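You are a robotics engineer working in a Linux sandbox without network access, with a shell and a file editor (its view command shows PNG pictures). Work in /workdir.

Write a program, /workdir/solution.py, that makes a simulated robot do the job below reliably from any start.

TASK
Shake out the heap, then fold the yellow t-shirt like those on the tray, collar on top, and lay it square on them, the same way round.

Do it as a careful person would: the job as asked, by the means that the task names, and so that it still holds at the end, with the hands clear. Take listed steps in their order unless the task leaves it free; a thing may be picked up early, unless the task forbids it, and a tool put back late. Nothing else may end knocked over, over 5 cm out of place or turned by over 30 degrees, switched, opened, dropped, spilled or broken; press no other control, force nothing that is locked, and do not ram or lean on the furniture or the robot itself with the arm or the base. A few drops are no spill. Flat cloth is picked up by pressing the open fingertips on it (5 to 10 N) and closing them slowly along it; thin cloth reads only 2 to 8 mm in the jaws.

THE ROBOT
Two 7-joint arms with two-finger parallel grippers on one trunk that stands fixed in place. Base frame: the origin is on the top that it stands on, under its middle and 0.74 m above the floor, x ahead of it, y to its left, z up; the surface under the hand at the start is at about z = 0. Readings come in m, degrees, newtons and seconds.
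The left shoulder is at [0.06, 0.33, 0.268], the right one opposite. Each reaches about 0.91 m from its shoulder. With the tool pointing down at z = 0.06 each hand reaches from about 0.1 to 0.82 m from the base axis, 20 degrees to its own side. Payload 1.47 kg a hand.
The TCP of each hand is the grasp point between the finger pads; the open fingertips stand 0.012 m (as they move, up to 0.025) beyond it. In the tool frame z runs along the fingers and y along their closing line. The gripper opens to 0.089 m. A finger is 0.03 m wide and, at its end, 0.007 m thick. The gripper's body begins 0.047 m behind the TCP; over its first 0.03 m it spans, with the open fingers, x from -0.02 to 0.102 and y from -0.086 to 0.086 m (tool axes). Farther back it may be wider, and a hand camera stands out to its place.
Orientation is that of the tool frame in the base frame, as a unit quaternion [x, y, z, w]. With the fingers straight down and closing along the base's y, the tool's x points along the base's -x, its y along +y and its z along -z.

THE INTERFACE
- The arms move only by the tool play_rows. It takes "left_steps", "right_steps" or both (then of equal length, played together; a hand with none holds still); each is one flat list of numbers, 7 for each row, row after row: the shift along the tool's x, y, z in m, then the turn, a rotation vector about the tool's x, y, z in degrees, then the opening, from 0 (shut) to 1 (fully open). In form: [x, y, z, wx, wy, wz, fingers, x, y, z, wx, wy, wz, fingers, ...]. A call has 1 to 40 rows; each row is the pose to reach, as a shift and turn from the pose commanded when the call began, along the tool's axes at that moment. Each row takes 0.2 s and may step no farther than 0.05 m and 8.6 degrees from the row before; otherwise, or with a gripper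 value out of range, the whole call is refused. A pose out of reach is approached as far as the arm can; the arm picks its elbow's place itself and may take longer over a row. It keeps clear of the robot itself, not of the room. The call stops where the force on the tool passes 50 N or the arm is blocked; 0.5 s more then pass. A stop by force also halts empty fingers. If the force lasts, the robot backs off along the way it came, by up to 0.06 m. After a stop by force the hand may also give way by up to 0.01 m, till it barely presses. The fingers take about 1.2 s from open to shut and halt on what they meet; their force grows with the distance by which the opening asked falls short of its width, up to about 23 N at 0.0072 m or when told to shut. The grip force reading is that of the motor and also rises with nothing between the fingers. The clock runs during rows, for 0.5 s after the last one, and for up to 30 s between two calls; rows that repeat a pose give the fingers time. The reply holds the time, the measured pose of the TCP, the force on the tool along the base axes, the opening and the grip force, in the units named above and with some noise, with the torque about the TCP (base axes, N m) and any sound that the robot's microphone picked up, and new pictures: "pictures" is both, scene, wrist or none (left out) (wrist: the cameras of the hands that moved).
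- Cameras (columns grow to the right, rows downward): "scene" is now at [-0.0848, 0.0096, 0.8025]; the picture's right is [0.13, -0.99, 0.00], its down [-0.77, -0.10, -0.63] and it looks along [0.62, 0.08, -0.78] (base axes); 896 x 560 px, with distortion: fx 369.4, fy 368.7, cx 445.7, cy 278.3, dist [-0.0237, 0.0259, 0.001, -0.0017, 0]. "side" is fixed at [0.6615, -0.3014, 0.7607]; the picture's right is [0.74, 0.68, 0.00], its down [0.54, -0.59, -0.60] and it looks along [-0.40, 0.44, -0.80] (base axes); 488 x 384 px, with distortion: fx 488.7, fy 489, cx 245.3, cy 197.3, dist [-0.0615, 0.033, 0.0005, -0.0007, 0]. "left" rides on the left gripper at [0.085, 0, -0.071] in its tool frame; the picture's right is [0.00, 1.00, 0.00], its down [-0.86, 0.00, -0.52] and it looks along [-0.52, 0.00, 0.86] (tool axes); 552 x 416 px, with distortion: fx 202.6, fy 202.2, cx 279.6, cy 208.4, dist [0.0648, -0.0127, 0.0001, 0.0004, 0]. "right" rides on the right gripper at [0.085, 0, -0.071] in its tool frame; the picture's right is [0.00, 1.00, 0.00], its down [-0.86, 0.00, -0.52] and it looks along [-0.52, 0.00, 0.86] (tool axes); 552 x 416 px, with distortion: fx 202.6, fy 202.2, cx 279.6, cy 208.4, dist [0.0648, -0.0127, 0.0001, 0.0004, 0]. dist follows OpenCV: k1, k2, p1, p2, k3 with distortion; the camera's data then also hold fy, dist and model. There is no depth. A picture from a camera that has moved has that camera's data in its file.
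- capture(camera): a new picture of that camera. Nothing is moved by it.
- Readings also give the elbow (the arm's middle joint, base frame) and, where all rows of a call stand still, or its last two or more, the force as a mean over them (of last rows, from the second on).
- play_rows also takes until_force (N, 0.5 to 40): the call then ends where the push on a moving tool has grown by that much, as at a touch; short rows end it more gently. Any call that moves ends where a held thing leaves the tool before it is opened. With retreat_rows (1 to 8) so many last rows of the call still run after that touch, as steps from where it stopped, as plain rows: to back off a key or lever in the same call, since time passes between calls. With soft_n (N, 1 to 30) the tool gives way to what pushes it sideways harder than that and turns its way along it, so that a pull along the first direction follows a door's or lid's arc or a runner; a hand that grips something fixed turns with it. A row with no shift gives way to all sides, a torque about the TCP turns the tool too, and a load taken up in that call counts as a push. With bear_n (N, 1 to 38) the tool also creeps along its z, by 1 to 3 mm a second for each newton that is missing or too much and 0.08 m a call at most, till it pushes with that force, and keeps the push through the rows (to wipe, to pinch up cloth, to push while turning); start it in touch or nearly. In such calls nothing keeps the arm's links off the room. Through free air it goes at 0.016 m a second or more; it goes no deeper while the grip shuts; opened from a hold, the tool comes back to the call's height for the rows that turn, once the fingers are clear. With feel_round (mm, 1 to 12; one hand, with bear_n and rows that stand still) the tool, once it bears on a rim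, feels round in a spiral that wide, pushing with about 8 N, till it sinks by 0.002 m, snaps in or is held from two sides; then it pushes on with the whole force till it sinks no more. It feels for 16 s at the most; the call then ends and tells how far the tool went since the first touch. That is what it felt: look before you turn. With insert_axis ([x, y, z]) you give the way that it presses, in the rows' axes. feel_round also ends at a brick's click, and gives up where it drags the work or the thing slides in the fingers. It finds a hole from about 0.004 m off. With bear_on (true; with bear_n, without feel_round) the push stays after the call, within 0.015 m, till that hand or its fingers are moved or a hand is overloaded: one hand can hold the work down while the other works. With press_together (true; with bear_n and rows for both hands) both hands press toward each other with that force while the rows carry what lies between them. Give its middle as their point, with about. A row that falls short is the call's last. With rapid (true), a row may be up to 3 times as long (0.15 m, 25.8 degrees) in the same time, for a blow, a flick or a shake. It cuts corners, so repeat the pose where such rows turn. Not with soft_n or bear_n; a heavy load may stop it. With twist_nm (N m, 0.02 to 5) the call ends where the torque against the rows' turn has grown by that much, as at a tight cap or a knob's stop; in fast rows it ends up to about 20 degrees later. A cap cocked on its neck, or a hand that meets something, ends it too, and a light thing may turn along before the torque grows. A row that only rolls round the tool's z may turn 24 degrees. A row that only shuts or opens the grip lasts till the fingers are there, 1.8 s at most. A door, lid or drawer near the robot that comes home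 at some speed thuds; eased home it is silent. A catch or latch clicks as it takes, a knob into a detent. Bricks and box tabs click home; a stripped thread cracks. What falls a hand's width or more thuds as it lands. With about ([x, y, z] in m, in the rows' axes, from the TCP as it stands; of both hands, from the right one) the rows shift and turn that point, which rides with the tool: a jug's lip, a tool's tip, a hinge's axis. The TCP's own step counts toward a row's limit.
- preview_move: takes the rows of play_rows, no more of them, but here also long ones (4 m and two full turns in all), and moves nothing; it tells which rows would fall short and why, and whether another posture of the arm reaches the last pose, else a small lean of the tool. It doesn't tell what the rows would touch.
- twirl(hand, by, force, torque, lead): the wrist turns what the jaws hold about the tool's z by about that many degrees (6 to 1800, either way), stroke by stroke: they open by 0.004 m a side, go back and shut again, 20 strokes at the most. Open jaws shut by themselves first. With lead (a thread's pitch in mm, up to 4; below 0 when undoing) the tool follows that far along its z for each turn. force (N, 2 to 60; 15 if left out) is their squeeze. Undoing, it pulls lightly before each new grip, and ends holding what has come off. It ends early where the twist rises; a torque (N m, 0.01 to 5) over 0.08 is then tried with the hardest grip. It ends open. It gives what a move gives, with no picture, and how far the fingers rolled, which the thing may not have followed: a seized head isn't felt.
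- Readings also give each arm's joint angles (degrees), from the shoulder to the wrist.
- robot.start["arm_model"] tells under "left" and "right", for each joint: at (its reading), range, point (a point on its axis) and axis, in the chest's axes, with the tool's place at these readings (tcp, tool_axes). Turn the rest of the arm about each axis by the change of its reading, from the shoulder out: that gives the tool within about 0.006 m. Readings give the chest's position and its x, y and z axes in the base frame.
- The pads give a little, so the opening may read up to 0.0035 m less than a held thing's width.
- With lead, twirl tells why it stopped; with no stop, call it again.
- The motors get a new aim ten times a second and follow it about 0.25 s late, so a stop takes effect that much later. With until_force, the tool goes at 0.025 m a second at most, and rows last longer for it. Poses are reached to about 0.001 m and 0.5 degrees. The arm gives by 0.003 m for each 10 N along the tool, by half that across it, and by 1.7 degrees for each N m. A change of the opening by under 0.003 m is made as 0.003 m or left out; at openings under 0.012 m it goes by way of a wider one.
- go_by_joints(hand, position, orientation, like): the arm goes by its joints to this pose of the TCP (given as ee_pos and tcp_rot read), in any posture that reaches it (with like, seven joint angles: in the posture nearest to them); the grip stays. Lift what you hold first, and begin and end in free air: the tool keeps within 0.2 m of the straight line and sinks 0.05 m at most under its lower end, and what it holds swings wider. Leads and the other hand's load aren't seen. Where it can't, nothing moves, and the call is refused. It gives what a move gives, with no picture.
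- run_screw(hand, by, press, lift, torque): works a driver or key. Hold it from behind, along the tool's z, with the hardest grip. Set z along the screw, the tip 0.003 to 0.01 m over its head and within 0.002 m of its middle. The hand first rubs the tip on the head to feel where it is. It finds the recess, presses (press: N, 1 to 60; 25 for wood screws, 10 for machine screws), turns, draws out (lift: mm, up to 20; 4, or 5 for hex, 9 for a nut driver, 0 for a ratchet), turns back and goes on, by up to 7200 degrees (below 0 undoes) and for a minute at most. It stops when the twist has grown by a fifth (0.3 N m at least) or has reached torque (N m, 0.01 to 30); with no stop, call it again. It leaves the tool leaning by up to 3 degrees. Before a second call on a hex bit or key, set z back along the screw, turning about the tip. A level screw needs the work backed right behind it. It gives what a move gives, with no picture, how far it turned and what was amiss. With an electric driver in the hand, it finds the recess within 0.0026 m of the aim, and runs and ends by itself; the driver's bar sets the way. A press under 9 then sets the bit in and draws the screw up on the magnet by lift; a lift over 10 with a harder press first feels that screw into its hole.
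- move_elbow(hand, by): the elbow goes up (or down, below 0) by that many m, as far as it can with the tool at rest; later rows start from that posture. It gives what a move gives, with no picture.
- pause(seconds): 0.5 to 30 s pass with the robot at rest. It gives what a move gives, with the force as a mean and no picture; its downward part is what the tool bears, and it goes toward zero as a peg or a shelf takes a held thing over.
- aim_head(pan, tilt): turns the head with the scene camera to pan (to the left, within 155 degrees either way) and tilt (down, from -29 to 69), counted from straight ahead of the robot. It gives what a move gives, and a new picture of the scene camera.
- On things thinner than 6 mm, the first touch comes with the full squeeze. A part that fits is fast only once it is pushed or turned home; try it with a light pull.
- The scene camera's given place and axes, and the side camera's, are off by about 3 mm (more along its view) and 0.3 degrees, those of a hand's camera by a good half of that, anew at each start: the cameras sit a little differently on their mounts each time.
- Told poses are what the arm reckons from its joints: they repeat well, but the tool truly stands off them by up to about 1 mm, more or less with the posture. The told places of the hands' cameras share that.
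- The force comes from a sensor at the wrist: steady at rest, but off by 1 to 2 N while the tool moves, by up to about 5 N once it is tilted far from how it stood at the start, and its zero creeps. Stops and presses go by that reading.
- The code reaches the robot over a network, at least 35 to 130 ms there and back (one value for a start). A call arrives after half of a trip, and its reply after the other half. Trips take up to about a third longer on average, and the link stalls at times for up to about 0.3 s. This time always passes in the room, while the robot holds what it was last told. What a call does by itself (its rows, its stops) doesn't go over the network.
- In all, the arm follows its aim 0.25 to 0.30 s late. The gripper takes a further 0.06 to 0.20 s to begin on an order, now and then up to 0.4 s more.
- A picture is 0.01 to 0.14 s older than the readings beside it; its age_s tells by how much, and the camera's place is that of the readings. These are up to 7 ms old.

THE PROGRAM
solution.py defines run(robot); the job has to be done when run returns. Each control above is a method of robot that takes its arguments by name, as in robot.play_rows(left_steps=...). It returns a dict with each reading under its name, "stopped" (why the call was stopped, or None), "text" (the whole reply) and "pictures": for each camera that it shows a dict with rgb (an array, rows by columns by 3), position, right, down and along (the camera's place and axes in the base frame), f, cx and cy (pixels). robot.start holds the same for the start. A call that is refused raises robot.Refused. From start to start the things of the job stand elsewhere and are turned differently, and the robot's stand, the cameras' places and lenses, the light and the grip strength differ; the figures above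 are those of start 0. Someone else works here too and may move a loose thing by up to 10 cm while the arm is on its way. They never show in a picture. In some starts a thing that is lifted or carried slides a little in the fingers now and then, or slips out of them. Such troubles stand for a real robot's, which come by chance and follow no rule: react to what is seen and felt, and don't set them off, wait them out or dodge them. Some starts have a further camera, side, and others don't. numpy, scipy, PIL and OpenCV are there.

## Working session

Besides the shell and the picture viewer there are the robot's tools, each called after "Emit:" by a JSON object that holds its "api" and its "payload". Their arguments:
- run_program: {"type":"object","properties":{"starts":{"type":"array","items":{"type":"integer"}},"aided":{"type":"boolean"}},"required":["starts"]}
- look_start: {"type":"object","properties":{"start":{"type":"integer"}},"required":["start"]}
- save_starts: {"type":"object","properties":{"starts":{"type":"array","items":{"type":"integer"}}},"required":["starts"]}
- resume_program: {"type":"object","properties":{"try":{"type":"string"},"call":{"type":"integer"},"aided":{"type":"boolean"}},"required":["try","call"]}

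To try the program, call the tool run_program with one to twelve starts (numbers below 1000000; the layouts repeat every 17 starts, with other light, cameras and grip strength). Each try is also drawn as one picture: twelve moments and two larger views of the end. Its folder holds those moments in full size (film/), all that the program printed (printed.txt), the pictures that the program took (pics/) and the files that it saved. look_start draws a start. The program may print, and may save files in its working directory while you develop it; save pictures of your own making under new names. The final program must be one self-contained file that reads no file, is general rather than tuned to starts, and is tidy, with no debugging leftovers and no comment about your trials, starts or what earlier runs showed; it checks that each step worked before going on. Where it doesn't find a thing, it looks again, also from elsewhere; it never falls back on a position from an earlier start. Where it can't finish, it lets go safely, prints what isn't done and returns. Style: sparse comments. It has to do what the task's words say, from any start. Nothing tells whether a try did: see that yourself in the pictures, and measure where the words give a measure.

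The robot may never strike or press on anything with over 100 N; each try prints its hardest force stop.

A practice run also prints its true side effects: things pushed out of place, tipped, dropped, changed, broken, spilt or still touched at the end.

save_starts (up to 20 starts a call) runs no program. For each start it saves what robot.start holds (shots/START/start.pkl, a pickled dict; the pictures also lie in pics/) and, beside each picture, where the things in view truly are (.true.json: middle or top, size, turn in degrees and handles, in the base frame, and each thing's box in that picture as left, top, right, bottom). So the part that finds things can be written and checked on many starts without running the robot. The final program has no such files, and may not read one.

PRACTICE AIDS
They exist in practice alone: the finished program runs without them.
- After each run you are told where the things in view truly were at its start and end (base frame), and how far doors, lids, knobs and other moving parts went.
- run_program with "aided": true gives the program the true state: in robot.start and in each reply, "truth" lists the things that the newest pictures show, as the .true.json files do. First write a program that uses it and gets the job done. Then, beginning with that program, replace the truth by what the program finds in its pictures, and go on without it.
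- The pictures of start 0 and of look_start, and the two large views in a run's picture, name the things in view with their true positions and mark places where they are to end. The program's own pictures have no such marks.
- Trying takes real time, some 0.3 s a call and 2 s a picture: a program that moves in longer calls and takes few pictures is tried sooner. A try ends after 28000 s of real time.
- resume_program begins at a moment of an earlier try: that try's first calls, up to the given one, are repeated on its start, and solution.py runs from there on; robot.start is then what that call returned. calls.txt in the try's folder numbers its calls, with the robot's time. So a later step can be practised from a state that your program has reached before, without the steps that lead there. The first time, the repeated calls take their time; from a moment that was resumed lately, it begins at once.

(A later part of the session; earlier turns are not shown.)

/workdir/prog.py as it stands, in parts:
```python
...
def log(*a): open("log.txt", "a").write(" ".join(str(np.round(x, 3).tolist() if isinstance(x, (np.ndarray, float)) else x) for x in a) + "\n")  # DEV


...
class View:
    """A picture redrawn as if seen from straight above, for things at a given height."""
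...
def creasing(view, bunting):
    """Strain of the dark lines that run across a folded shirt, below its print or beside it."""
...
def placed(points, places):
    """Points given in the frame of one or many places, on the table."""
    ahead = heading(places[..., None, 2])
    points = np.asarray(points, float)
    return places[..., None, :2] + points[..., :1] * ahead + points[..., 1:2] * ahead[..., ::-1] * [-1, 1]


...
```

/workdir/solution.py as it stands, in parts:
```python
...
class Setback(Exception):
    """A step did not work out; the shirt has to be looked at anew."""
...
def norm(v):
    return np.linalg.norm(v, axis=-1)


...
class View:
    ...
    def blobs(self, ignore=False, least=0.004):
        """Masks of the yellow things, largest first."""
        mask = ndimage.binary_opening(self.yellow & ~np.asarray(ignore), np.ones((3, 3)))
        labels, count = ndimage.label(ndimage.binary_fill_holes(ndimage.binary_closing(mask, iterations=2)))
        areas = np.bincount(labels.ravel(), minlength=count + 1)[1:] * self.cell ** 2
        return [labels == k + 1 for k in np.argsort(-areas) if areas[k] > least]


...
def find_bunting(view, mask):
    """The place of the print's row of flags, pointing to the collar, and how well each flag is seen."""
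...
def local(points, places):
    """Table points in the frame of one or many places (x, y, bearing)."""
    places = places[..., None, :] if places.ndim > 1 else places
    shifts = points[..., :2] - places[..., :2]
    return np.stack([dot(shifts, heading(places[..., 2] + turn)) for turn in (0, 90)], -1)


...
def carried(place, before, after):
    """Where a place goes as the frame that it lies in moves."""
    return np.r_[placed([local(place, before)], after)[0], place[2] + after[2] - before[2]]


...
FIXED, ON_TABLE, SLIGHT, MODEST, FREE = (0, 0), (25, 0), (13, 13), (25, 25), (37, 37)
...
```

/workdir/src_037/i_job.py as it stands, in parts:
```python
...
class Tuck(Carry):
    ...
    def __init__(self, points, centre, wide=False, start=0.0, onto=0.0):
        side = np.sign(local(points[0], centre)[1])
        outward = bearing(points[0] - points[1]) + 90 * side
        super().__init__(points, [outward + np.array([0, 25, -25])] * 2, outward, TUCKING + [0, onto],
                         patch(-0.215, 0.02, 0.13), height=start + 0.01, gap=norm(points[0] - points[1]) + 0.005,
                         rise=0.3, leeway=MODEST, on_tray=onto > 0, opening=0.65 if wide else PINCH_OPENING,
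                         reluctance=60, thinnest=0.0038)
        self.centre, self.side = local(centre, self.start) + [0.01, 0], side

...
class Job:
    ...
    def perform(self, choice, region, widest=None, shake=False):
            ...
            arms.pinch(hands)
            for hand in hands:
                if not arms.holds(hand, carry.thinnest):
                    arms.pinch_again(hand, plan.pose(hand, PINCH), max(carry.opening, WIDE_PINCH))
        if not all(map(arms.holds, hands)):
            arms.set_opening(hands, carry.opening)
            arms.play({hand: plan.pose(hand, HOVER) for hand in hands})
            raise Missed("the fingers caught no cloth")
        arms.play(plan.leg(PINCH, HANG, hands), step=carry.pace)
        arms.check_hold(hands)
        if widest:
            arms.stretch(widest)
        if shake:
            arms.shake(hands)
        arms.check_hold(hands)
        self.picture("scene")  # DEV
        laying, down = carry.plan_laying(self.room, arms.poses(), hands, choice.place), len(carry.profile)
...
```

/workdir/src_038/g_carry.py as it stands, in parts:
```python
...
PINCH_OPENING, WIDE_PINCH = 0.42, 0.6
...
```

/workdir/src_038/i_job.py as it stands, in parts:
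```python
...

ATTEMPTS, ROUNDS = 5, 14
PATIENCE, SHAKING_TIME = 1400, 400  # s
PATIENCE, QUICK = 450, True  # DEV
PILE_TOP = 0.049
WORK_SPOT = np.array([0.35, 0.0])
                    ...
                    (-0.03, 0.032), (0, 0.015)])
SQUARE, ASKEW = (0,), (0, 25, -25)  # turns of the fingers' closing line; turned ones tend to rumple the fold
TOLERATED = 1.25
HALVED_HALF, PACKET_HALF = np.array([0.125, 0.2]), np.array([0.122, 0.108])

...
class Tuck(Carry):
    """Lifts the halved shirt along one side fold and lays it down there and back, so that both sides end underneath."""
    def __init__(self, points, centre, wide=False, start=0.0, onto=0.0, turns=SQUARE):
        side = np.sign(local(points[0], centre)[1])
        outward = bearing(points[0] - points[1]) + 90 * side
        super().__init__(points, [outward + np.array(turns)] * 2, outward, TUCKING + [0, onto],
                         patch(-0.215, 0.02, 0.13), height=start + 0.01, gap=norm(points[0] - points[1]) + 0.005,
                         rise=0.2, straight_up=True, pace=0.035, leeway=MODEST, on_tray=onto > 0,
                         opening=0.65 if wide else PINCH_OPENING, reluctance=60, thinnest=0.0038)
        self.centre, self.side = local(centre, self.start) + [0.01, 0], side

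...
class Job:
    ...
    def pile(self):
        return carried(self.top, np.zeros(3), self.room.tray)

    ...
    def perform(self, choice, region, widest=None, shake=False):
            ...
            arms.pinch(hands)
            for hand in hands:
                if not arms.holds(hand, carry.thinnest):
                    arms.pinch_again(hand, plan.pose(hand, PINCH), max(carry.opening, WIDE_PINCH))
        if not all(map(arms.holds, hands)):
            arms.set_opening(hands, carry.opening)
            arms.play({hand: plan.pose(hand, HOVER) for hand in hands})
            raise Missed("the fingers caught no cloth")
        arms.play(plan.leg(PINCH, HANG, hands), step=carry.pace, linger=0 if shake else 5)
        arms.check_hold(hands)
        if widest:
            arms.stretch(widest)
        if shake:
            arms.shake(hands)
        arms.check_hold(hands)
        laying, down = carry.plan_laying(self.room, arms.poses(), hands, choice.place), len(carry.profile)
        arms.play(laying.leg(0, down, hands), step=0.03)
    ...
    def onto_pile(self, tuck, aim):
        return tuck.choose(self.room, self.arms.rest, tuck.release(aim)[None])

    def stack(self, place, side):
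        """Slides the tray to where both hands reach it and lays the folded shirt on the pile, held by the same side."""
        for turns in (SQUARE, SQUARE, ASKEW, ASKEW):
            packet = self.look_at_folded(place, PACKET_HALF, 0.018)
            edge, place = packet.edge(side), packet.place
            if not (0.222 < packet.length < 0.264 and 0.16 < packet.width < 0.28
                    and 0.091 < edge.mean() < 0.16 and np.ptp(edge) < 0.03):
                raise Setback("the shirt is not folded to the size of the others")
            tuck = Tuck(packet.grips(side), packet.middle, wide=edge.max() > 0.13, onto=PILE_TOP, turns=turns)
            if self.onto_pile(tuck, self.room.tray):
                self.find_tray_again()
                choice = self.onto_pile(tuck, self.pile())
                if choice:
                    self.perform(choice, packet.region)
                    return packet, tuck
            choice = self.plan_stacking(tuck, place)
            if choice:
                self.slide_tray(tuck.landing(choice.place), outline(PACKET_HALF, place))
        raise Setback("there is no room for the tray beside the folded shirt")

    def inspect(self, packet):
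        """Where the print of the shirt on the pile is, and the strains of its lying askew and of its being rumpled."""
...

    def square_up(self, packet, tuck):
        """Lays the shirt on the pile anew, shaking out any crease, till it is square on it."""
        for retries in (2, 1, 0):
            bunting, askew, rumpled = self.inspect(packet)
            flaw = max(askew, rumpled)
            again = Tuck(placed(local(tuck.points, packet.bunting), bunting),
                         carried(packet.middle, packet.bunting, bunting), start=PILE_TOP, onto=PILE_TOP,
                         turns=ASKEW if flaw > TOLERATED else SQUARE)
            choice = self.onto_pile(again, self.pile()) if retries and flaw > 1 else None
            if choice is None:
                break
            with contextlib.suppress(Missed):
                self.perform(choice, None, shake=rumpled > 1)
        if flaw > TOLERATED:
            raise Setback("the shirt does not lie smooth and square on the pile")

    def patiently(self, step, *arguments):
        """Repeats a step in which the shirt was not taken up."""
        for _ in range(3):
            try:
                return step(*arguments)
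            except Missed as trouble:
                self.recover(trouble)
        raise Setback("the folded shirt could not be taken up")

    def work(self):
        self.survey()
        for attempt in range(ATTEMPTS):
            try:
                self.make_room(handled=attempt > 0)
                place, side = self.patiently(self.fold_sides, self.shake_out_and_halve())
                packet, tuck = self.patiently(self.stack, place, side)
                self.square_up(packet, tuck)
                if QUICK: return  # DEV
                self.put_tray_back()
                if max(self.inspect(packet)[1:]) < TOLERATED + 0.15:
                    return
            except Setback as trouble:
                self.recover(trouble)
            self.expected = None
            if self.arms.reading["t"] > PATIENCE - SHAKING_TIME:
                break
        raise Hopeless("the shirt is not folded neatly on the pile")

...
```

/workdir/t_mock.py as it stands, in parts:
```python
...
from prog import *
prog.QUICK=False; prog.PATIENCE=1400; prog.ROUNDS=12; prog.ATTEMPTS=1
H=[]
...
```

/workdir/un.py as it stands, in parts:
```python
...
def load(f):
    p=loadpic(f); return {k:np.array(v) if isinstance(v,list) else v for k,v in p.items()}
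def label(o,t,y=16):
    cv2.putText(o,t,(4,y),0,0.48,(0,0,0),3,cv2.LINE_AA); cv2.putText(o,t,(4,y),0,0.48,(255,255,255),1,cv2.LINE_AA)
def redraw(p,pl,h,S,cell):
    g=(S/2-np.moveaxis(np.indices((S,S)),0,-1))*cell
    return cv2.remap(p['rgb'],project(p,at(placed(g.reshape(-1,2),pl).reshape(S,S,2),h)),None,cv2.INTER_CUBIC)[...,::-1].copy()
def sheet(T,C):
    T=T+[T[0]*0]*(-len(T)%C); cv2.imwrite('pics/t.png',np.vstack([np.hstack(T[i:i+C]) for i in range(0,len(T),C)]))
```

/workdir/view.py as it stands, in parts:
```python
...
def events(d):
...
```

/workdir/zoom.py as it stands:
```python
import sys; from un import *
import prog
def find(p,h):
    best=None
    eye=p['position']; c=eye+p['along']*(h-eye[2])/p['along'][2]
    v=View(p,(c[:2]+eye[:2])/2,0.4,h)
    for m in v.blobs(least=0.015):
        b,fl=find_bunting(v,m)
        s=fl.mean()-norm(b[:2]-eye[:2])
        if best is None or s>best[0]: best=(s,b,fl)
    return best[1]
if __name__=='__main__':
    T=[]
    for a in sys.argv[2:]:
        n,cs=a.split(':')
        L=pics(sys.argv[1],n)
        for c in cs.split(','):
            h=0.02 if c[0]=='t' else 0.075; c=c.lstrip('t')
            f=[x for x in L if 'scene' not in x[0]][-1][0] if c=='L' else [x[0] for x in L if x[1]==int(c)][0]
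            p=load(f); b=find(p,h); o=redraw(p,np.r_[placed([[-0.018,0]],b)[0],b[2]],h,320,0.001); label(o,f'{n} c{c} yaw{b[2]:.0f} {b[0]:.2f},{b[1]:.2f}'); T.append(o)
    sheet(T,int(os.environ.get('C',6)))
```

```bash
cd /workdir && cat > tbl.py <<'E'
import sys; from un import *
from view import events
from zoom import find
T=[]
for n in sys.argv[2:]:
    ev=[e for e in events(f'runs/{sys.argv[1]}_start{n}') if any(l.startswith('oblong') for l in e['l']) and 'scene' not in e['f']]
    for e in (ev[0],ev[-1]):
        p=load(e['f']); h=0.02; b=find(p,h); o=redraw(p,np.r_[placed([[-0.018,0]],b)[0],b[2]],h,300,0.0016 if e is ev[0] else 0.0011)
        label(o,f"{n} cr{creasing(View(p,b,0.3,0.025),b):.1f}"); T.append(o)
sheet(T,6)
E
python3 tbl.py 038 2005 2022 1009 1001 1005 1000 2012 2014 1011; grep -h "travel -0.055" runs/038_start{2005,2022,1009,1001,1005,1000,2012,2014,1011}/log.txt | cut -c1-150
```

```text
carry ('left', 'right') from [[0.186, -0.06], [0.325, -0.134]] to [0.232, 0.011, -119.5] travel -0.055 cost 8.51 24.449
carry ('left', 'right') from [[0.16, 0.038], [0.295, -0.047]] to [0.183, -0.273, 179.52] travel -0.055 cost 7.287 20.147
carry ('left', 'right') from [[0.193, -0.048], [0.324, -0.126]] to [0.22, 0.01, -120.0] travel -0.055 cost 7.075 28.388
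carry ('left', 'right') from [[0.144, 0.035], [0.28, -0.042]] to [0.205, -0.277, 179.066] travel -0.055 cost 6.206 23.776
carry ('right', 'left') from [[0.46, -0.066], [0.374, 0.069]] to [0.391, 0.153, 45.25] travel -0.055 cost 0.146 15.478
carry ('right', 'left') from [[0.458, 0.115], [0.342, 0.218]] to [0.511, -0.167, 421.268] travel -0.055 cost 1.673 27.794
carry ('right', 'left') from [[0.574, -0.213], [0.446, -0.126]] to [0.511, -0.167, 421.268] travel -0.055 cost 1.167 18.069
carry ('right', 'left') from [[0.579, -0.19], [0.439, -0.121]] to [0.511, -0.166, 421.268] travel -0.055 cost 1.251 18.046
carry ('right', 'left') from [[0.415, -0.02], [0.305, 0.09]] to [0.357, 0.119, 45.25] travel -0.055 cost 0.541 22.813
carry ('right', 'left') from [[0.424, 0.065], [0.322, 0.186]] to [0.506, -0.175, 422.187] travel -0.055 cost 1.522 21.478
carry ('right', 'left') from [[0.446, -0.042], [0.337, 0.071]] to [0.391, 0.15, 44.5] travel -0.055 cost 0.369 20.305
carry ('right', 'left') from [[0.451, 0.109], [0.337, 0.216]] to [0.51, -0.175, 421.146] travel -0.055 cost 1.605 25.901
carry ('right', 'left') from [[0.584, -0.203], [0.451, -0.121]] to [0.511, -0.175, 421.146] travel -0.055 cost 1.19 18.19
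carry ('right', 'left') from [[0.601, -0.185], [0.465, -0.107]] to [0.512, -0.175, 421.396] travel -0.055 cost 1.226 18.333
carry ('right', 'left') from [[0.381, -0.163], [0.489, -0.051]] to [0.378, 0.025, -14.75] travel -0.055 cost 1.846 18.84
carry ('right', 'left') from [[0.377, -0.048], [0.416, 0.105]] to [0.488, -0.255, 374.827] travel -0.055 cost 1.647 20.967
carry ('right', 'left') from [[0.439, -0.081], [0.359, 0.057]] to [0.391, 0.152, 45.0] travel -0.055 cost 0.206 15.755
carry ('right', 'left') from [[0.453, 0.111], [0.34, 0.216]] to [0.509, -0.173, 423.152] travel -0.055 cost 1.691 27.406
carry ('right', 'left') from [[0.587, -0.198], [0.452, -0.125]] to [0.51, -0.171, 423.152] travel -0.055 cost 1.419 22.258
carry ('right', 'left') from [[0.587, -0.185], [0.445, -0.125]] to [0.51, -0.171, 423.152] travel -0.055 cost 1.524 22.269
carry ('left', 'right') from [[0.188, -0.043], [0.324, -0.122]] to [0.18, 0.01, -150.0] travel -0.055 cost 6.74 16.521
carry ('right', 'left') from [[0.164, 0.084], [0.3, 0.164]] to [0.24, -0.028, -179.5] travel -0.055 cost 11.825 22.588
```

View /workdir/pics/t.png

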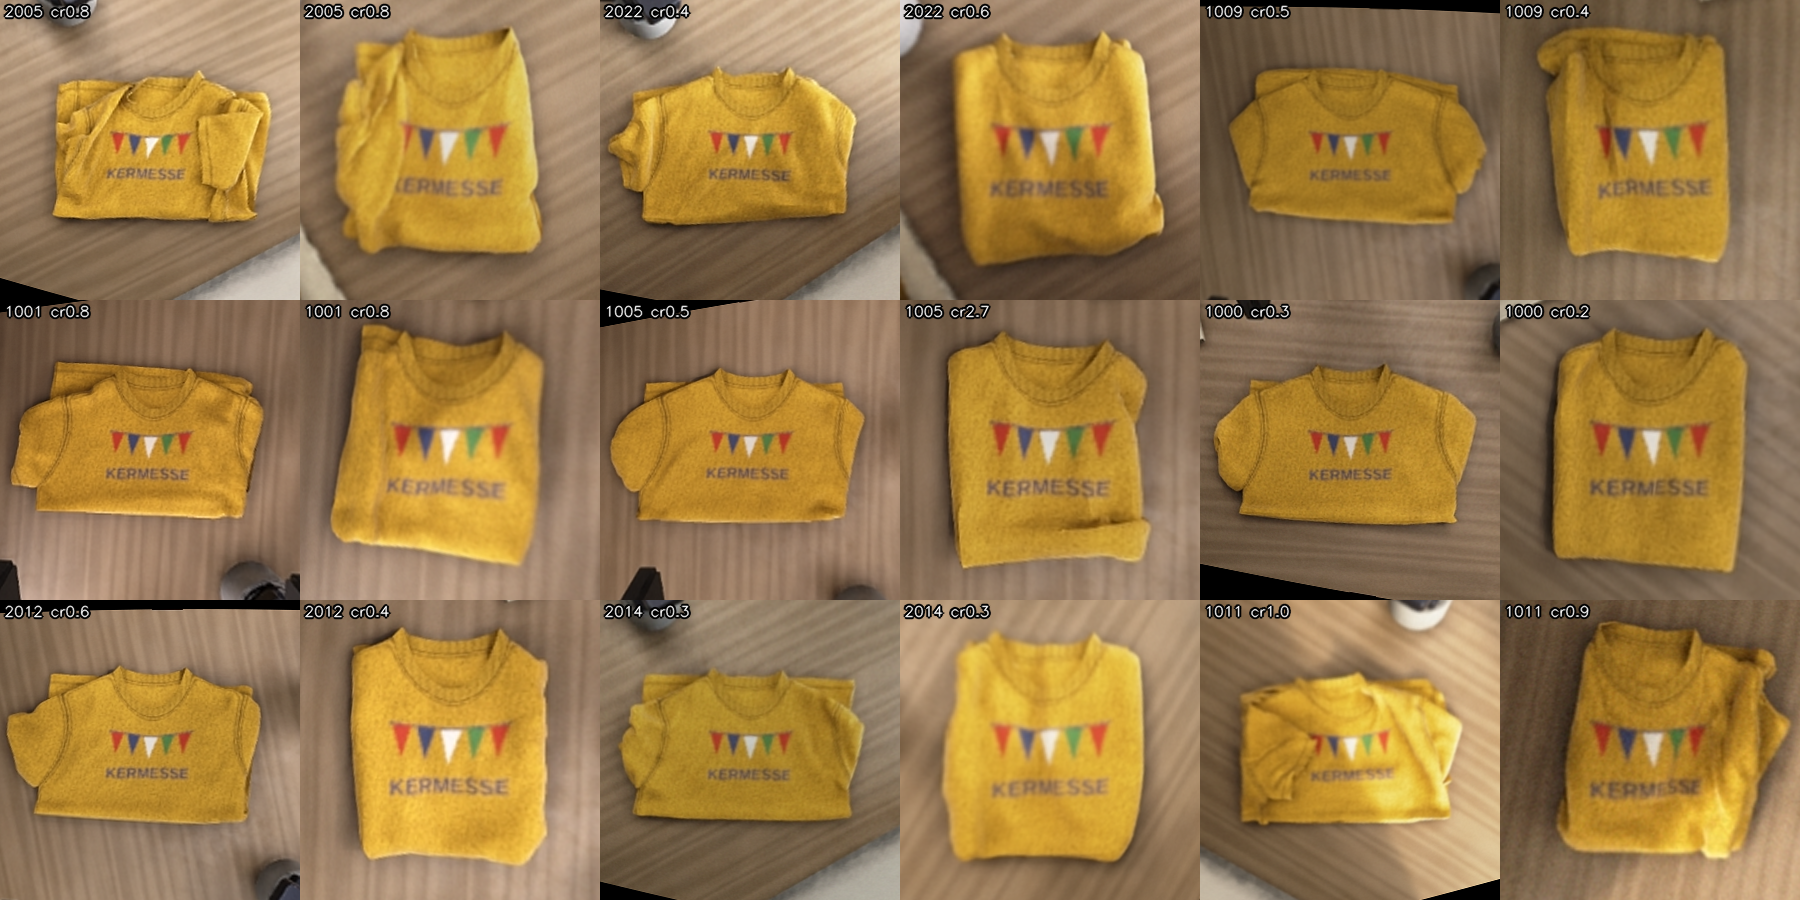

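```bash
cd /workdir && cat > seq.py <<'E'
import glob,re
out=[]
for d in sorted(glob.glob('runs/03[0-8]_start*')):
    try: L=open(d+'/log.txt').read().splitlines()
    except Exception: continue
    o=[]
    for l in L:
        if l.startswith('setback') and o and o[-1]!='|': o.append('|')
        if l.startswith('stacked'):
            try:
                v=[abs(x) for x in eval(l[8:])]; o.append('%.1f/%.1f'%(max(v[:4]),max(v[4:])))
            except Exception: o.append('?')
    if o and '?' not in o: out.append(d[5:].replace('_start',':')+' '+' '.join(o))
print(' ; '.join(out))
E
mv seq.py stk.py; python3 stk.py; python3 - <<'E'
import pickle,numpy as np
R=pickle.load(open('/tmp/tucks.pkl','rb'))
print(len(R),R[0]['n'],R[-1]['n'])
import collections
G=collections.defaultdict(list)
for r in R: G[(r['pile'],r['side'],r['hands'])].append(round(r['cr'],1))
for k,v in sorted(G.items()): print(k,len(v),sum(x>1.5 for x in v))
E
```

```text
038:1000 0.8/0.7 ; 038:1001 0.7/0.6 ; 038:1005 1.9/1.8 1.3/1.4 1.7/0.7 | ; 038:1009 1.5/0.9 1.2/3.7 1.6/1.3 | ; 038:2005 1.4/1.1 | ; 038:2012 0.5/4.8 0.5/5.9 1.8/0.9 | ; 038:2022 0.9/2.2 |
106 025:18 036:356
(False, -1, ('left', 'right')) 6 0
(False, -1, ('right', 'left')) 17 1
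(False, 1, ('left', 'right')) 17 3
(False, 1, ('right', 'left')) 16 0
(True, -1, ('left', 'right')) 9 2
(True, -1, ('right', 'left')) 17 1
(True, 1, ('left', 'right')) 8 1
(True, 1, ('right', 'left')) 16 3
```

```bash
cd /workdir && grep -n "class Folded" -A62 src/h_shirt.py; grep -n "def creasing" -A16 src/h_shirt.py; grep -n "def stretch" -A22 src/f_arms.py; grep -n "def shake" -A16 src/f_arms.py;  grep -n "def play" -A32 src/f_arms.py
```

```text
186:class Folded:
187-    """A folded shirt with its print on top: its place, pointing to the collar, and its measures."""
188-
189-    def __init__(self, region, bunting):
190-        self.region, self.bunting = region, bunting
191-        offsets = np.linspace(-0.075, 0.075, 11)
192-        bottom = np.array([region.extent(bunting, 0, y)[0] for y in offsets])
193-        self.skew = -np.degrees(np.arctan(np.polyfit(offsets, bottom, 1)[0]))
194-        self.axis = bunting + [0, 0, np.clip(self.skew / 2, -4, 4)]
195-        back, front = np.percentile(local(region.points, self.axis)[:, 0], [0.3, 99.7])
196-        self.sides = np.array([region.extent(self.axis, 1, x) for x in np.linspace(back + 0.025, front - 0.05, 16)])
197-        middle = np.median(self.sides, axis=0)
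198-        self.length, self.width = front - back, middle[1] - middle[0]
199-        self.off_centre = middle.mean()
200-        centres = placed([[(back + front) / 2, y] for y in (0, self.off_centre)], self.axis)
201-        self.middle, self.place = at(centres, self.axis[2])
202-
203-    def edge(self, side):
204-        """How far one side edge is from the print's middle, at the shoulder and at the bottom."""
205-        edge = (side * self.sides).max(1)
206-        return np.array([np.median(edge[-5:]), np.median(edge[:5])])
207-
208-    def grips(self, side):
209-        """Points on the line of one side fold: over the hem near the shoulder, and at the bottom."""
210-        offsets = side * np.minimum(self.edge(side) - 0.011, SIDE_FOLD)
211-        bottom, top = (self.region.extent(self.axis, 0, y - side * 0.008)[end] for end, y in enumerate(offsets[::-1]))
212-        hem = HEM_REACH + 2 * bottom
213-        shoulder = np.clip(min(top - 0.02, hem - 0.028), 0.035, 0.055)
214-        return placed(np.c_[[shoulder, bottom + 0.02], offsets], self.axis)
217:    def stretch(self, widest):
218-        """Draws the hands apart till the cloth between them is taut; gives their distance."""
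219-        def apart(gap):
220-            poses = self.poses()
221-            line = poses["left"][:3] - poses["right"][:3]
222-            return {hand: pose + np.r_[SIDE[hand] * unit(line) * (gap - norm(line)) / 2, 0, 0, 0]
223-                    for hand, pose in poses.items()}
224-
225-        if self.gap() < widest and self.play(apart(widest), step=0.02, until_force=2.5):
226-            self.play(apart(self.gap() - 0.01))
227-        return self.gap()
228-
229-    def gap(self):
230-        return norm(self.pose("left")[:3] - self.pose("right")[:3])
231-
232-
233-def raised(pose, height):
234-    return pose + np.eye(6)[2] * height
206:    def shake(self, hands):
207-        """Briskly where the arms have room to overshoot, else gently."""
208-        strokes = {hand: np.array([raised(self.pose(hand), -0.12), self.pose(hand)]) for hand in hands}
209-        gap = min(self.room.clearance(hand, self.room.posture(hand, np.linspace(*stroke, 4)).links).min()
210-                  for hand, stroke in strokes.items())
211-        log("  shake gap", float(gap))  # DEV
212-        if gap > 0.012:
213-            options = {"step": 0.14, "rapid": True} if gap > 0.03 else {}
214-            self.play({hand: np.tile(stroke, (3 if options else 1, 1)) for hand, stroke in strokes.items()},
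215-                      linger=3, **options)
216-
217-    def stretch(self, widest):
218-        """Draws the hands apart till the cloth between them is taut; gives their distance."""
219-        def apart(gap):
220-            poses = self.poses()
221-            line = poses["left"][:3] - poses["right"][:3]
222-            return {hand: pose + np.r_[SIDE[hand] * unit(line) * (gap - norm(line)) / 2, 0, 0, 0]
44:    def play(self, poses, step=0.045, linger=0, **options):
45-        """Goes through these poses; tells whether something stopped the hands."""
46-        ways = {}
47-        for hand, way in poses.items():
48-            way = np.vstack([self.pose(hand), np.atleast_2d(way)[:, :6]])
49-            way[0, 3] = way[1, 3] + wrap(way[0, 3] - way[1, 3])
50-            ways[hand] = way
51-        ways, _ = subdivided(ways, step, min(8, 300 * step))
52-        ways = {hand: np.vstack([way[1:]] + [way[-1:]] * linger) for hand, way in ways.items()}
53-        for first in range(0, len(next(iter(ways.values()))), 40):
54-            part = {hand: way[first:first + 40] for hand, way in ways.items()}
55-            self.call(self.robot.play_rows, **{hand + "_steps": self.rows(hand, way) for hand, way in part.items()},
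56-                      **options)
57-            if "until_force" in options and self.reading["stopped"]:
58-                return True
59-            for hand, way in part.items():
60-                miss = self.pose(hand) - way[-1]
61-                if "bear_n" not in options and (norm(miss[:3]) > 0.025 or abs(wrap(miss[3])) + norm(miss[4:]) > 15):
62-                    log("short", hand, miss, self.reading["text"][:600])  # DEV
63-                    raise Setback(f"the {hand} hand did not get where it should")
64-        return False
65-
66-    def rows(self, hand, way):
67-        tcp, rotation = self.frame(hand)
68-        axes = tool_frames(way[:, 3], way[:, 4:])
69-        shifts = rotation.inv().apply(way[:, :3] - TIP * axes[..., 2] - tcp)
70-        turns = (rotation.inv() * Rotation.from_matrix(axes)).as_rotvec(degrees=True)
71-        return np.c_[shifts, turns, np.broadcast_to(self.opening[hand], len(way))].ravel().tolist()
72-
73-    def call(self, control, **arguments):
74-        try:
75-            self.reading = control(**arguments)
76-        except self.robot.Refused as refusal:
```

```bash
cd /workdir && python3 - <<'E'
import pickle,numpy as np
R=pickle.load(open('/tmp/tucks.pkl','rb'))
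import collections
G=collections.defaultdict(list)
for r in R: G[r['n']].append(('P' if r['pile'] else 'T')+'%.1f'%r['cr'])
for k,v in G.items():
    if any(float(x[1:])>1.1 for x in v): print(k,*v)
E
grep -E "^(step|fit|cloth|carry|setback)" runs/038_start2021/log.txt | cut -c1-170 | tail -32; grep -E "^(haul|setback|rim)" runs/038_start1011/log.txt | cut -c1-150; grep -n "def creasing" -A14 src/*.py | cut -d- -f3-
```

```text
025:6 P2.0
026:12 T1.2 T0.9 P0.4
026:13 T0.5 T2.4 T0.5
026:22 T0.6 T0.8 T1.4
030:204 T0.5 T0.4 P2.7
030:207 T1.9 P5.0
030:210 T0.2 P1.2
030:220 T3.8 P1.3 P0.6 P1.5 T1.0 P0.2
035:307 T1.0 P1.8
035:309 T0.3 P1.2
035:314 T0.6 P2.7
035:319 T0.5 P3.9
036:342 T0.2 P2.3
036:348 T1.7
fit [0.709, -0.168, 343.763, 48.274, -0.003] 0.381 length 0.54362786
step ends
carry ('right', 'left') from [[0.667, -0.351], [0.418, 0.074]] to [0.558, -0.133, 30.5] travel -0.36 cost 1.841 1.111
cloth [0.491, -0.159] area 0.616 bunting [0.495, -0.208, 184.093] [0.16200000047683716, 0.4169999957084656, 0.375, 0.0, 0.00800000037997961]
fit [0.709, -0.175, 339.27, 49.833, 0.017] 0.304 length 0.5616549
step side
carry ('right', 'left') from [[0.695, -0.337], [0.313, -0.189]] to [0.514, -0.006, 45.5] travel -0.39 cost 3.105 1.394
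cloth [0.437, -0.079] area 0.761 bunting [0.56, -0.103, 242.982] [0.12999999523162842, 0.375, 0.34599998593330383, 0.0, 0.10599999874830246]
fit [0.608, -0.133, 331.079, 76.365, 0.101] 0.751 length 0.5110345
step side
carry ('right', 'left') from [[0.55, -0.245], [0.224, -0.116]] to [0.514, -0.006, 45.5] travel -0.39 cost 3.256 0.596
cloth [0.437, -0.1] area 0.817 bunting [0.53, -0.203, 9.567] [0.03500000014901161, 0.48100000619888306, 0.7400000095367432, 0.6259999871253967, 0.6779999732971191]
fit [0.611, -0.143, 331.672, 70.574, 0.095] 0.626 length 0.5163635
step side
carry ('right', 'left') from [[0.568, -0.271], [0.221, -0.114]] to [0.514, -0.006, 45.5] travel -0.39 cost 2.76 0.596
cloth [0.432, -0.077] area 0.693 bunting [0.603, -0.173, 350.0] [1.0950000286102295, 0.029999999329447746, 0.36399999260902405, 0.0, 0.1770000010728836]
fit [0.62, -0.106, 332.627, 71.527, 0.059] 0.54 length 0.49752513
step side
carry ('right', 'left') from [[0.593, -0.242], [0.213, -0.113]] to [0.514, -0.006, 45.5] travel -0.39 cost 1.783 0.643
cloth [0.435, -0.088] area 0.785 bunting [0.575, -0.215, 302.836] [0.19099999964237213, 0.5479999780654907, 0.4749999940395355, 0.0, 0.004000000189989805]
fit [0.57, -0.156, 315.37, 87.294, 0.095] 0.634 length 0.5045914
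step side
carry ('right', 'left') from [[0.498, -0.274], [0.224, -0.12]] to [0.514, -0.006, 45.5] travel -0.39 cost 2.948 0.615
cloth [0.43, -0.101] area 0.82 bunting [0.345, 0.014, 24.328] [0.06599999964237213, 0.515999972820282, 0.5090000033378601, 0.0, 0.07400000095367432]
fit [0.601, -0.144, 330.839, 73.262, 0.097] 0.692 length 0.50329536
step ends
carry ('right', 'left') from [[0.495, -0.275], [0.371, 0.151]] to [0.234, -0.235, 195.5] travel -0.3 cost 2.113 5.764
cloth [0.314, -0.262] area 0.533 bunting [0.335, -0.285, 295.484] [0.07699999958276749, 0.3799999952316284, 0.47999998927116394, 0.013000000268220901, 0.0]
cloth [0.314, -0.262] area 0.533 bunting [0.335, -0.285, 295.458] [0.07699999958276749, 0.38100001215934753, 0.47999998927116394, 0.014000000432133675, 0.0]
fit [0.345, -0.359, 323.928, 231.415, 0.02] 0.704 length 0.5111874
step side
carry ('right', 'left') from [[0.455, -0.269], [0.159, -0.033]] to [0.262, -0.263, -134.5] travel -0.39 cost 2.362 4.642
haul right 1 [-0.048, -0.616, -3.149] [0.297, -0.367, -89.5] 1.64 0.844
rim [-0.044, -0.619, -4.199] [0.003, -0.003] [0.9909999966621399, 0.013000000268220901, 0.15600000321865082, 0.03999999910593033]
rim [0.259, -0.575, -20.881] [0.011, 0.0] [-0.014000000432133675, 0.003000000026077032, 0.0, 0.08500000089406967]
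setback the tray could not be slid to its place
src/b_see.py:123:def creasing(view, bunting):
    """Strain of the dark lines that run across a folded shirt, below its print or beside it."""
    x, y = np.mgrid[-0.124:0.06:0.002, -0.09:0.091:0.002]
    brightness = cv2.GaussianBlur(np.nan_to_num(view.tints[..., 2]), (0, 0), 1.5)
    light = view.values(brightness, placed(np.dstack([x, y]), bunting))
    lines = cv2.morphologyEx(light, cv2.MORPH_BLACKHAT, np.ones((11, 1), np.uint8))
    below = np.percentile(lines[(np.abs(x + 0.099) < 0.02) & (np.abs(y) < 0.06)], 97)
    beside = max(lines[12:-5, side * y[0] > 0.072].mean(1).max() for side in (1, -1))
    return max(below / 0.11, beside / 0.09)


def find_tray(picture, guess, reach=0.03):
    """The place of the tray's rim near a guess, and how clearly it stands out from the wood."""
    view = View(picture, guess, 0.25, 0.011, 0.001)
    paleness = cv2.GaussianBlur(np.clip(view.tints[..., 2], 3.3, None) - 2 * view.tints[..., 0], (0, 0), 0.8)
```

```bash
cd /workdir && sed -n 1,12p looks.py; python3 looks.py 038 2021 2031 2>&1 | tail -2; grep -n "def waist_grips" -A22 src/h_shirt.py
```

```text
import sys; from un import *
T=[]
for n in sys.argv[2:]:
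    L=pics(sys.argv[1],n); last=-99; k=0
    for i,(f,c,t) in enumerate(L):
        if 'scene' not in f or c<9: continue
        if i and 'scene' in L[i-1][0] and c-L[i-1][1]<=9 and k: k=0; continue
        k=1
        o=redraw(load(f),np.array([0.3,-0.1,0]),0.005,190,0.005)[25:165]; label(o,f'{n} c{c} {t:.0f}s'); T.append(o)
    T+=[T[0]*0]*(-len(T)%10)
sheet(T,10)
156:    def waist_grips(self, narrowest):
157-        """Points inside both side edges, on the line of the fold in half; None unless the shirt lies open there."""
158-        axis = np.r_[(self.shape[:2] + self.bunting[:2]) / 2, self.shape[2]]
159-        edges = np.array([self.region.extent(axis, 1, x) * [-1, 1] for x in (WAIST, WAIST - 0.035, WAIST - 0.07)])
160-        body = edges[:2].min(0)
161-        log("waist", edges.T, "print", local(self.bunting, self.shape), float(wrap(self.shape[2] - self.bunting[2])))  # DEV
162-        if not is_near(self.shape, self.bunting, 0.03, 16):
163-            return None
164-        if not narrowest < body.sum() < 0.365 or edges.min() < 0.115:
165-            return None
166-        return placed([[WAIST, 0.02 - body[0]], [WAIST, body[1] - 0.02]], axis)
167-
168-    def diagonal(self):
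169-        """The outline's points at a sleeve and at the opposite hem corner."""
170-        pairs = folded(np.array([SHIRT[4], SHIRT[8], SHIRT[11], SHIRT[7]]), self.shape).reshape(2, 2, 2)
171-        pair = pairs[norm(pairs[:, 0] - pairs[:, 1]).argmax()]
172-        tips = []
173-        for point, other in (pair, pair[::-1]):
174-            outline = self.region.outline
175-            tips.append(outline[(norm(outline - other) - 3 * np.maximum(norm(outline - point), 0.07)).argmax()])
176-        return np.array(tips)
177-
178-
```

View /workdir/pics/t.png

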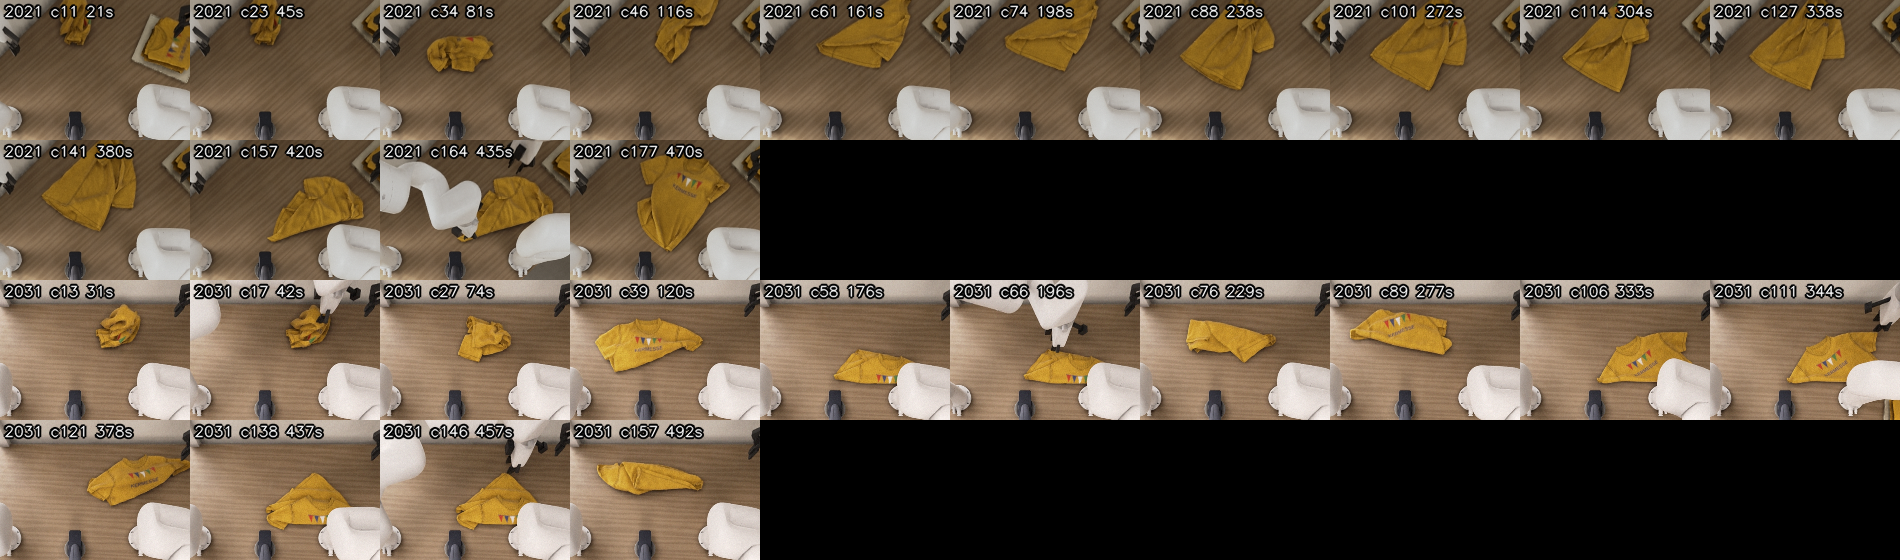

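```bash
cd /workdir && cp src_037/g_carry.py src/g_carry.py && python3 - <<'E'
f='src/i_job.py'; s=open(f).read()
def sub(a,b):
    global s
    assert s.count(a)==1,(s.count(a),a); s=s.replace(a,b)
sub("""ATTEMPTS, ROUNDS = 5, 14
PATIENCE, SHAKING_TIME = 1400, 400  # s
PATIENCE, QUICK = 450, True  # DEV
""","""ATTEMPTS, ROUNDS = 8, 14
PATIENCE, SHAKING_TIME = 1000, 300  # s
QUICK = False  # DEV
""")
sub("""SQUARE, ASKEW = (0,), (0, 25, -25)  # turns of the fingers' closing line; turned ones tend to rumple the fold
TOLERATED = 1.25
""","""SQUARE, ASKEW = (0,), (0, 25, -25)  # turns of the fingers' closing line
PLEATED = 1.6
""")
sub("""                         rise=0.2, straight_up=True, pace=0.035, leeway=MODEST, on_tray=onto > 0,
                         opening=0.65 if wide else PINCH_OPENING, reluctance=60, thinnest=0.0038)""",
"""                         rise=0.3, leeway=MODEST, on_tray=onto > 0, opening=0.65 if wide else PINCH_OPENING,
                         reluctance=60, thinnest=0.0038)""")
sub("step=carry.pace, linger=0 if shake else 5)","step=carry.pace)")
sub("""                raise Setback("the shirt is not folded to the size of the others")
""","""                raise Setback("the shirt is not folded to the size of the others")
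            if creasing(self.watched, packet.bunting) > PLEATED:
                raise Setback("the folded shirt has a pleat")
""")
a=s.index("    def square_up(self"); b=s.index("    def patiently(")
s=s[:a]+'''    def tolerance(self):
        """The strain that passes; it grows with time, as folding anew comes to risk more than it can gain."""
        return 1.1 + 0.4 * (self.arms.reading["t"] / PATIENCE) ** 2

    def square_up(self, packet, tuck):
        """Lays the shirt on the pile anew till it is square on it; a rumpled one has to be folded again."""
        for retries in (2, 1, 0):
            bunting, askew, rumpled = self.inspect(packet)
            if max(askew, rumpled) < self.tolerance():
                return
            if not retries or rumpled > self.tolerance() + 0.2:
                break
            again = Tuck(placed(local(tuck.points, packet.bunting), bunting),
                         carried(packet.middle, packet.bunting, bunting), start=PILE_TOP, onto=PILE_TOP, turns=ASKEW)
            with contextlib.suppress(Missed):
                self.perform(self.onto_pile(again, self.pile()), None)
        raise Setback("the shirt does not lie smooth and square on the pile")

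'''+s[b:]
sub("< TOLERATED + 0.15:","< self.tolerance() + 0.15:")
open(f,'w').write(s)
E
python3 build.py final; python3 unused.py; awk 'length>120' solution.py; python3 -m pyflakes solution.py 2>&1 | head; grep -n "log(\|DEV\|QUICK\|truth\|open(" solution.py
cat > t_pl.py <<'E'
import sys,glob; from un import *
from view import events
o=[]
for d in sorted(glob.glob('runs/03[568]_start*')):
    if not os.path.exists(d+'/log.txt'): continue
    for e in events(d):
        L=[l for l in e['l'] if l.startswith('oblong')]
        if not L or 'scene' in e['f']: continue
        w=float(L[0].split('size')[1].split()[1]); pl=np.array(eval(L[0][7:L[0].index(']')+1]))
        if w>0.28: continue
        v=View(load(e['f']),pl,0.4,0.018); m=min(v.blobs(),key=lambda m:norm(v.points[m].mean(0)-pl[:2])); b,fl=find_bunting(v,m)
        o.append('%s:%.1f'%(d[5:].replace('_start','/'),creasing(v,b)))
print(*o)
E
(timeout 100 python3 t_pl.py 2>&1 | tail -3) & sed -i 's/prog.PATIENCE=1400;/prog.PATIENCE=1400; prog.creasing=lambda *a:0;/' t_mock.py; W=0.005 timeout 60 python3 t_mock.py "[3,9]" | cut -c1-200; wait
```

```text
once: []
attrs never read set()
undefined set()
lines 1928 long []
[]
python3.13: No module named pyflakes
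100:    red, green, blue = cv2.split(np.log(cv2.GaussianBlur(picture["rgb"].astype(np.float32), (0, 0), 0.7) + 4))
035/307:1.0 035/307:1.2 035/308:0.3 035/308:0.3 035/309:0.4 035/309:0.5 035/310:0.5 035/310:0.6 035/311:0.5 035/311:0.5 035/314:0.5 035/314:0.5 035/315:0.2 035/315:0.2 035/317:0.3 035/317:0.3 035/318:0.4 035/318:0.3 035/319:0.5 035/319:0.5 035/320:0.3 035/320:0.3 036/340:0.3 036/340:0.2 036/340:0.2 036/341:0.3 036/341:0.2 036/342:0.2 036/342:0.2 036/343:0.3 036/343:0.3 036/344:0.4 036/344:0.3 036/345:0.3 036/345:0.3 036/346:0.4 036/346:0.3 036/347:0.2 036/347:0.3 036/348:1.5 036/348:1.4 036/350:0.4 036/350:0.3 036/353:0.6 036/353:0.6 036/356:0.3 036/356:0.3 038/1000:0.2 038/1000:0.2 038/1001:0.9 038/1001:0.8 038/1005:2.4 038/1005:2.8 038/1009:0.4 038/1009:0.4 038/1011:1.0 038/1011:0.7 038/1011:0.9 038/2005:1.3 038/2005:0.6 038/2012:0.5 038/2012:0.4 038/2014:0.3 038/2014:0.3 038/2014:0.3 038/2014:0.3 038/2022:0.5 038/2022:0.6
3 tray [ 0.38 -0.43 37.5 ] r:0.50/0.2 r:0.60/0.4 rl:0.36/0.8 rl:0.39f/1.1 rl:0.14/0.6 rl:0.06/1.0 rl:0.06/1.7 | r+1:0.53 r+1:1.34 r+1:1.60 sim 276 cpu 12
9 tray [ 0.42 -0.48 50.  ] r:0.50/0.2 r:0.60/0.5 rl:0.36/1.3 lr:0.39f/1.6 lr:0.14/0.8 lr:0.06/-0.3 lr:0.06/1.4 | r-1:0.28 r+1:0.04 r+1:0.01 sim 265 cpu 16
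```

```bash
cd /workdir && sed -i 's/^PATIENCE, SHAKING_TIME = 1000, 300/PATIENCE, SHAKING_TIME = 950, 280/' src/i_job.py && python3 build.py final && python3 -c "import solution; print(solution.PATIENCE)" && rm -rf src_039 && cp -r src src_039 && cp solution.py solution_039.py
```

```text
950
```

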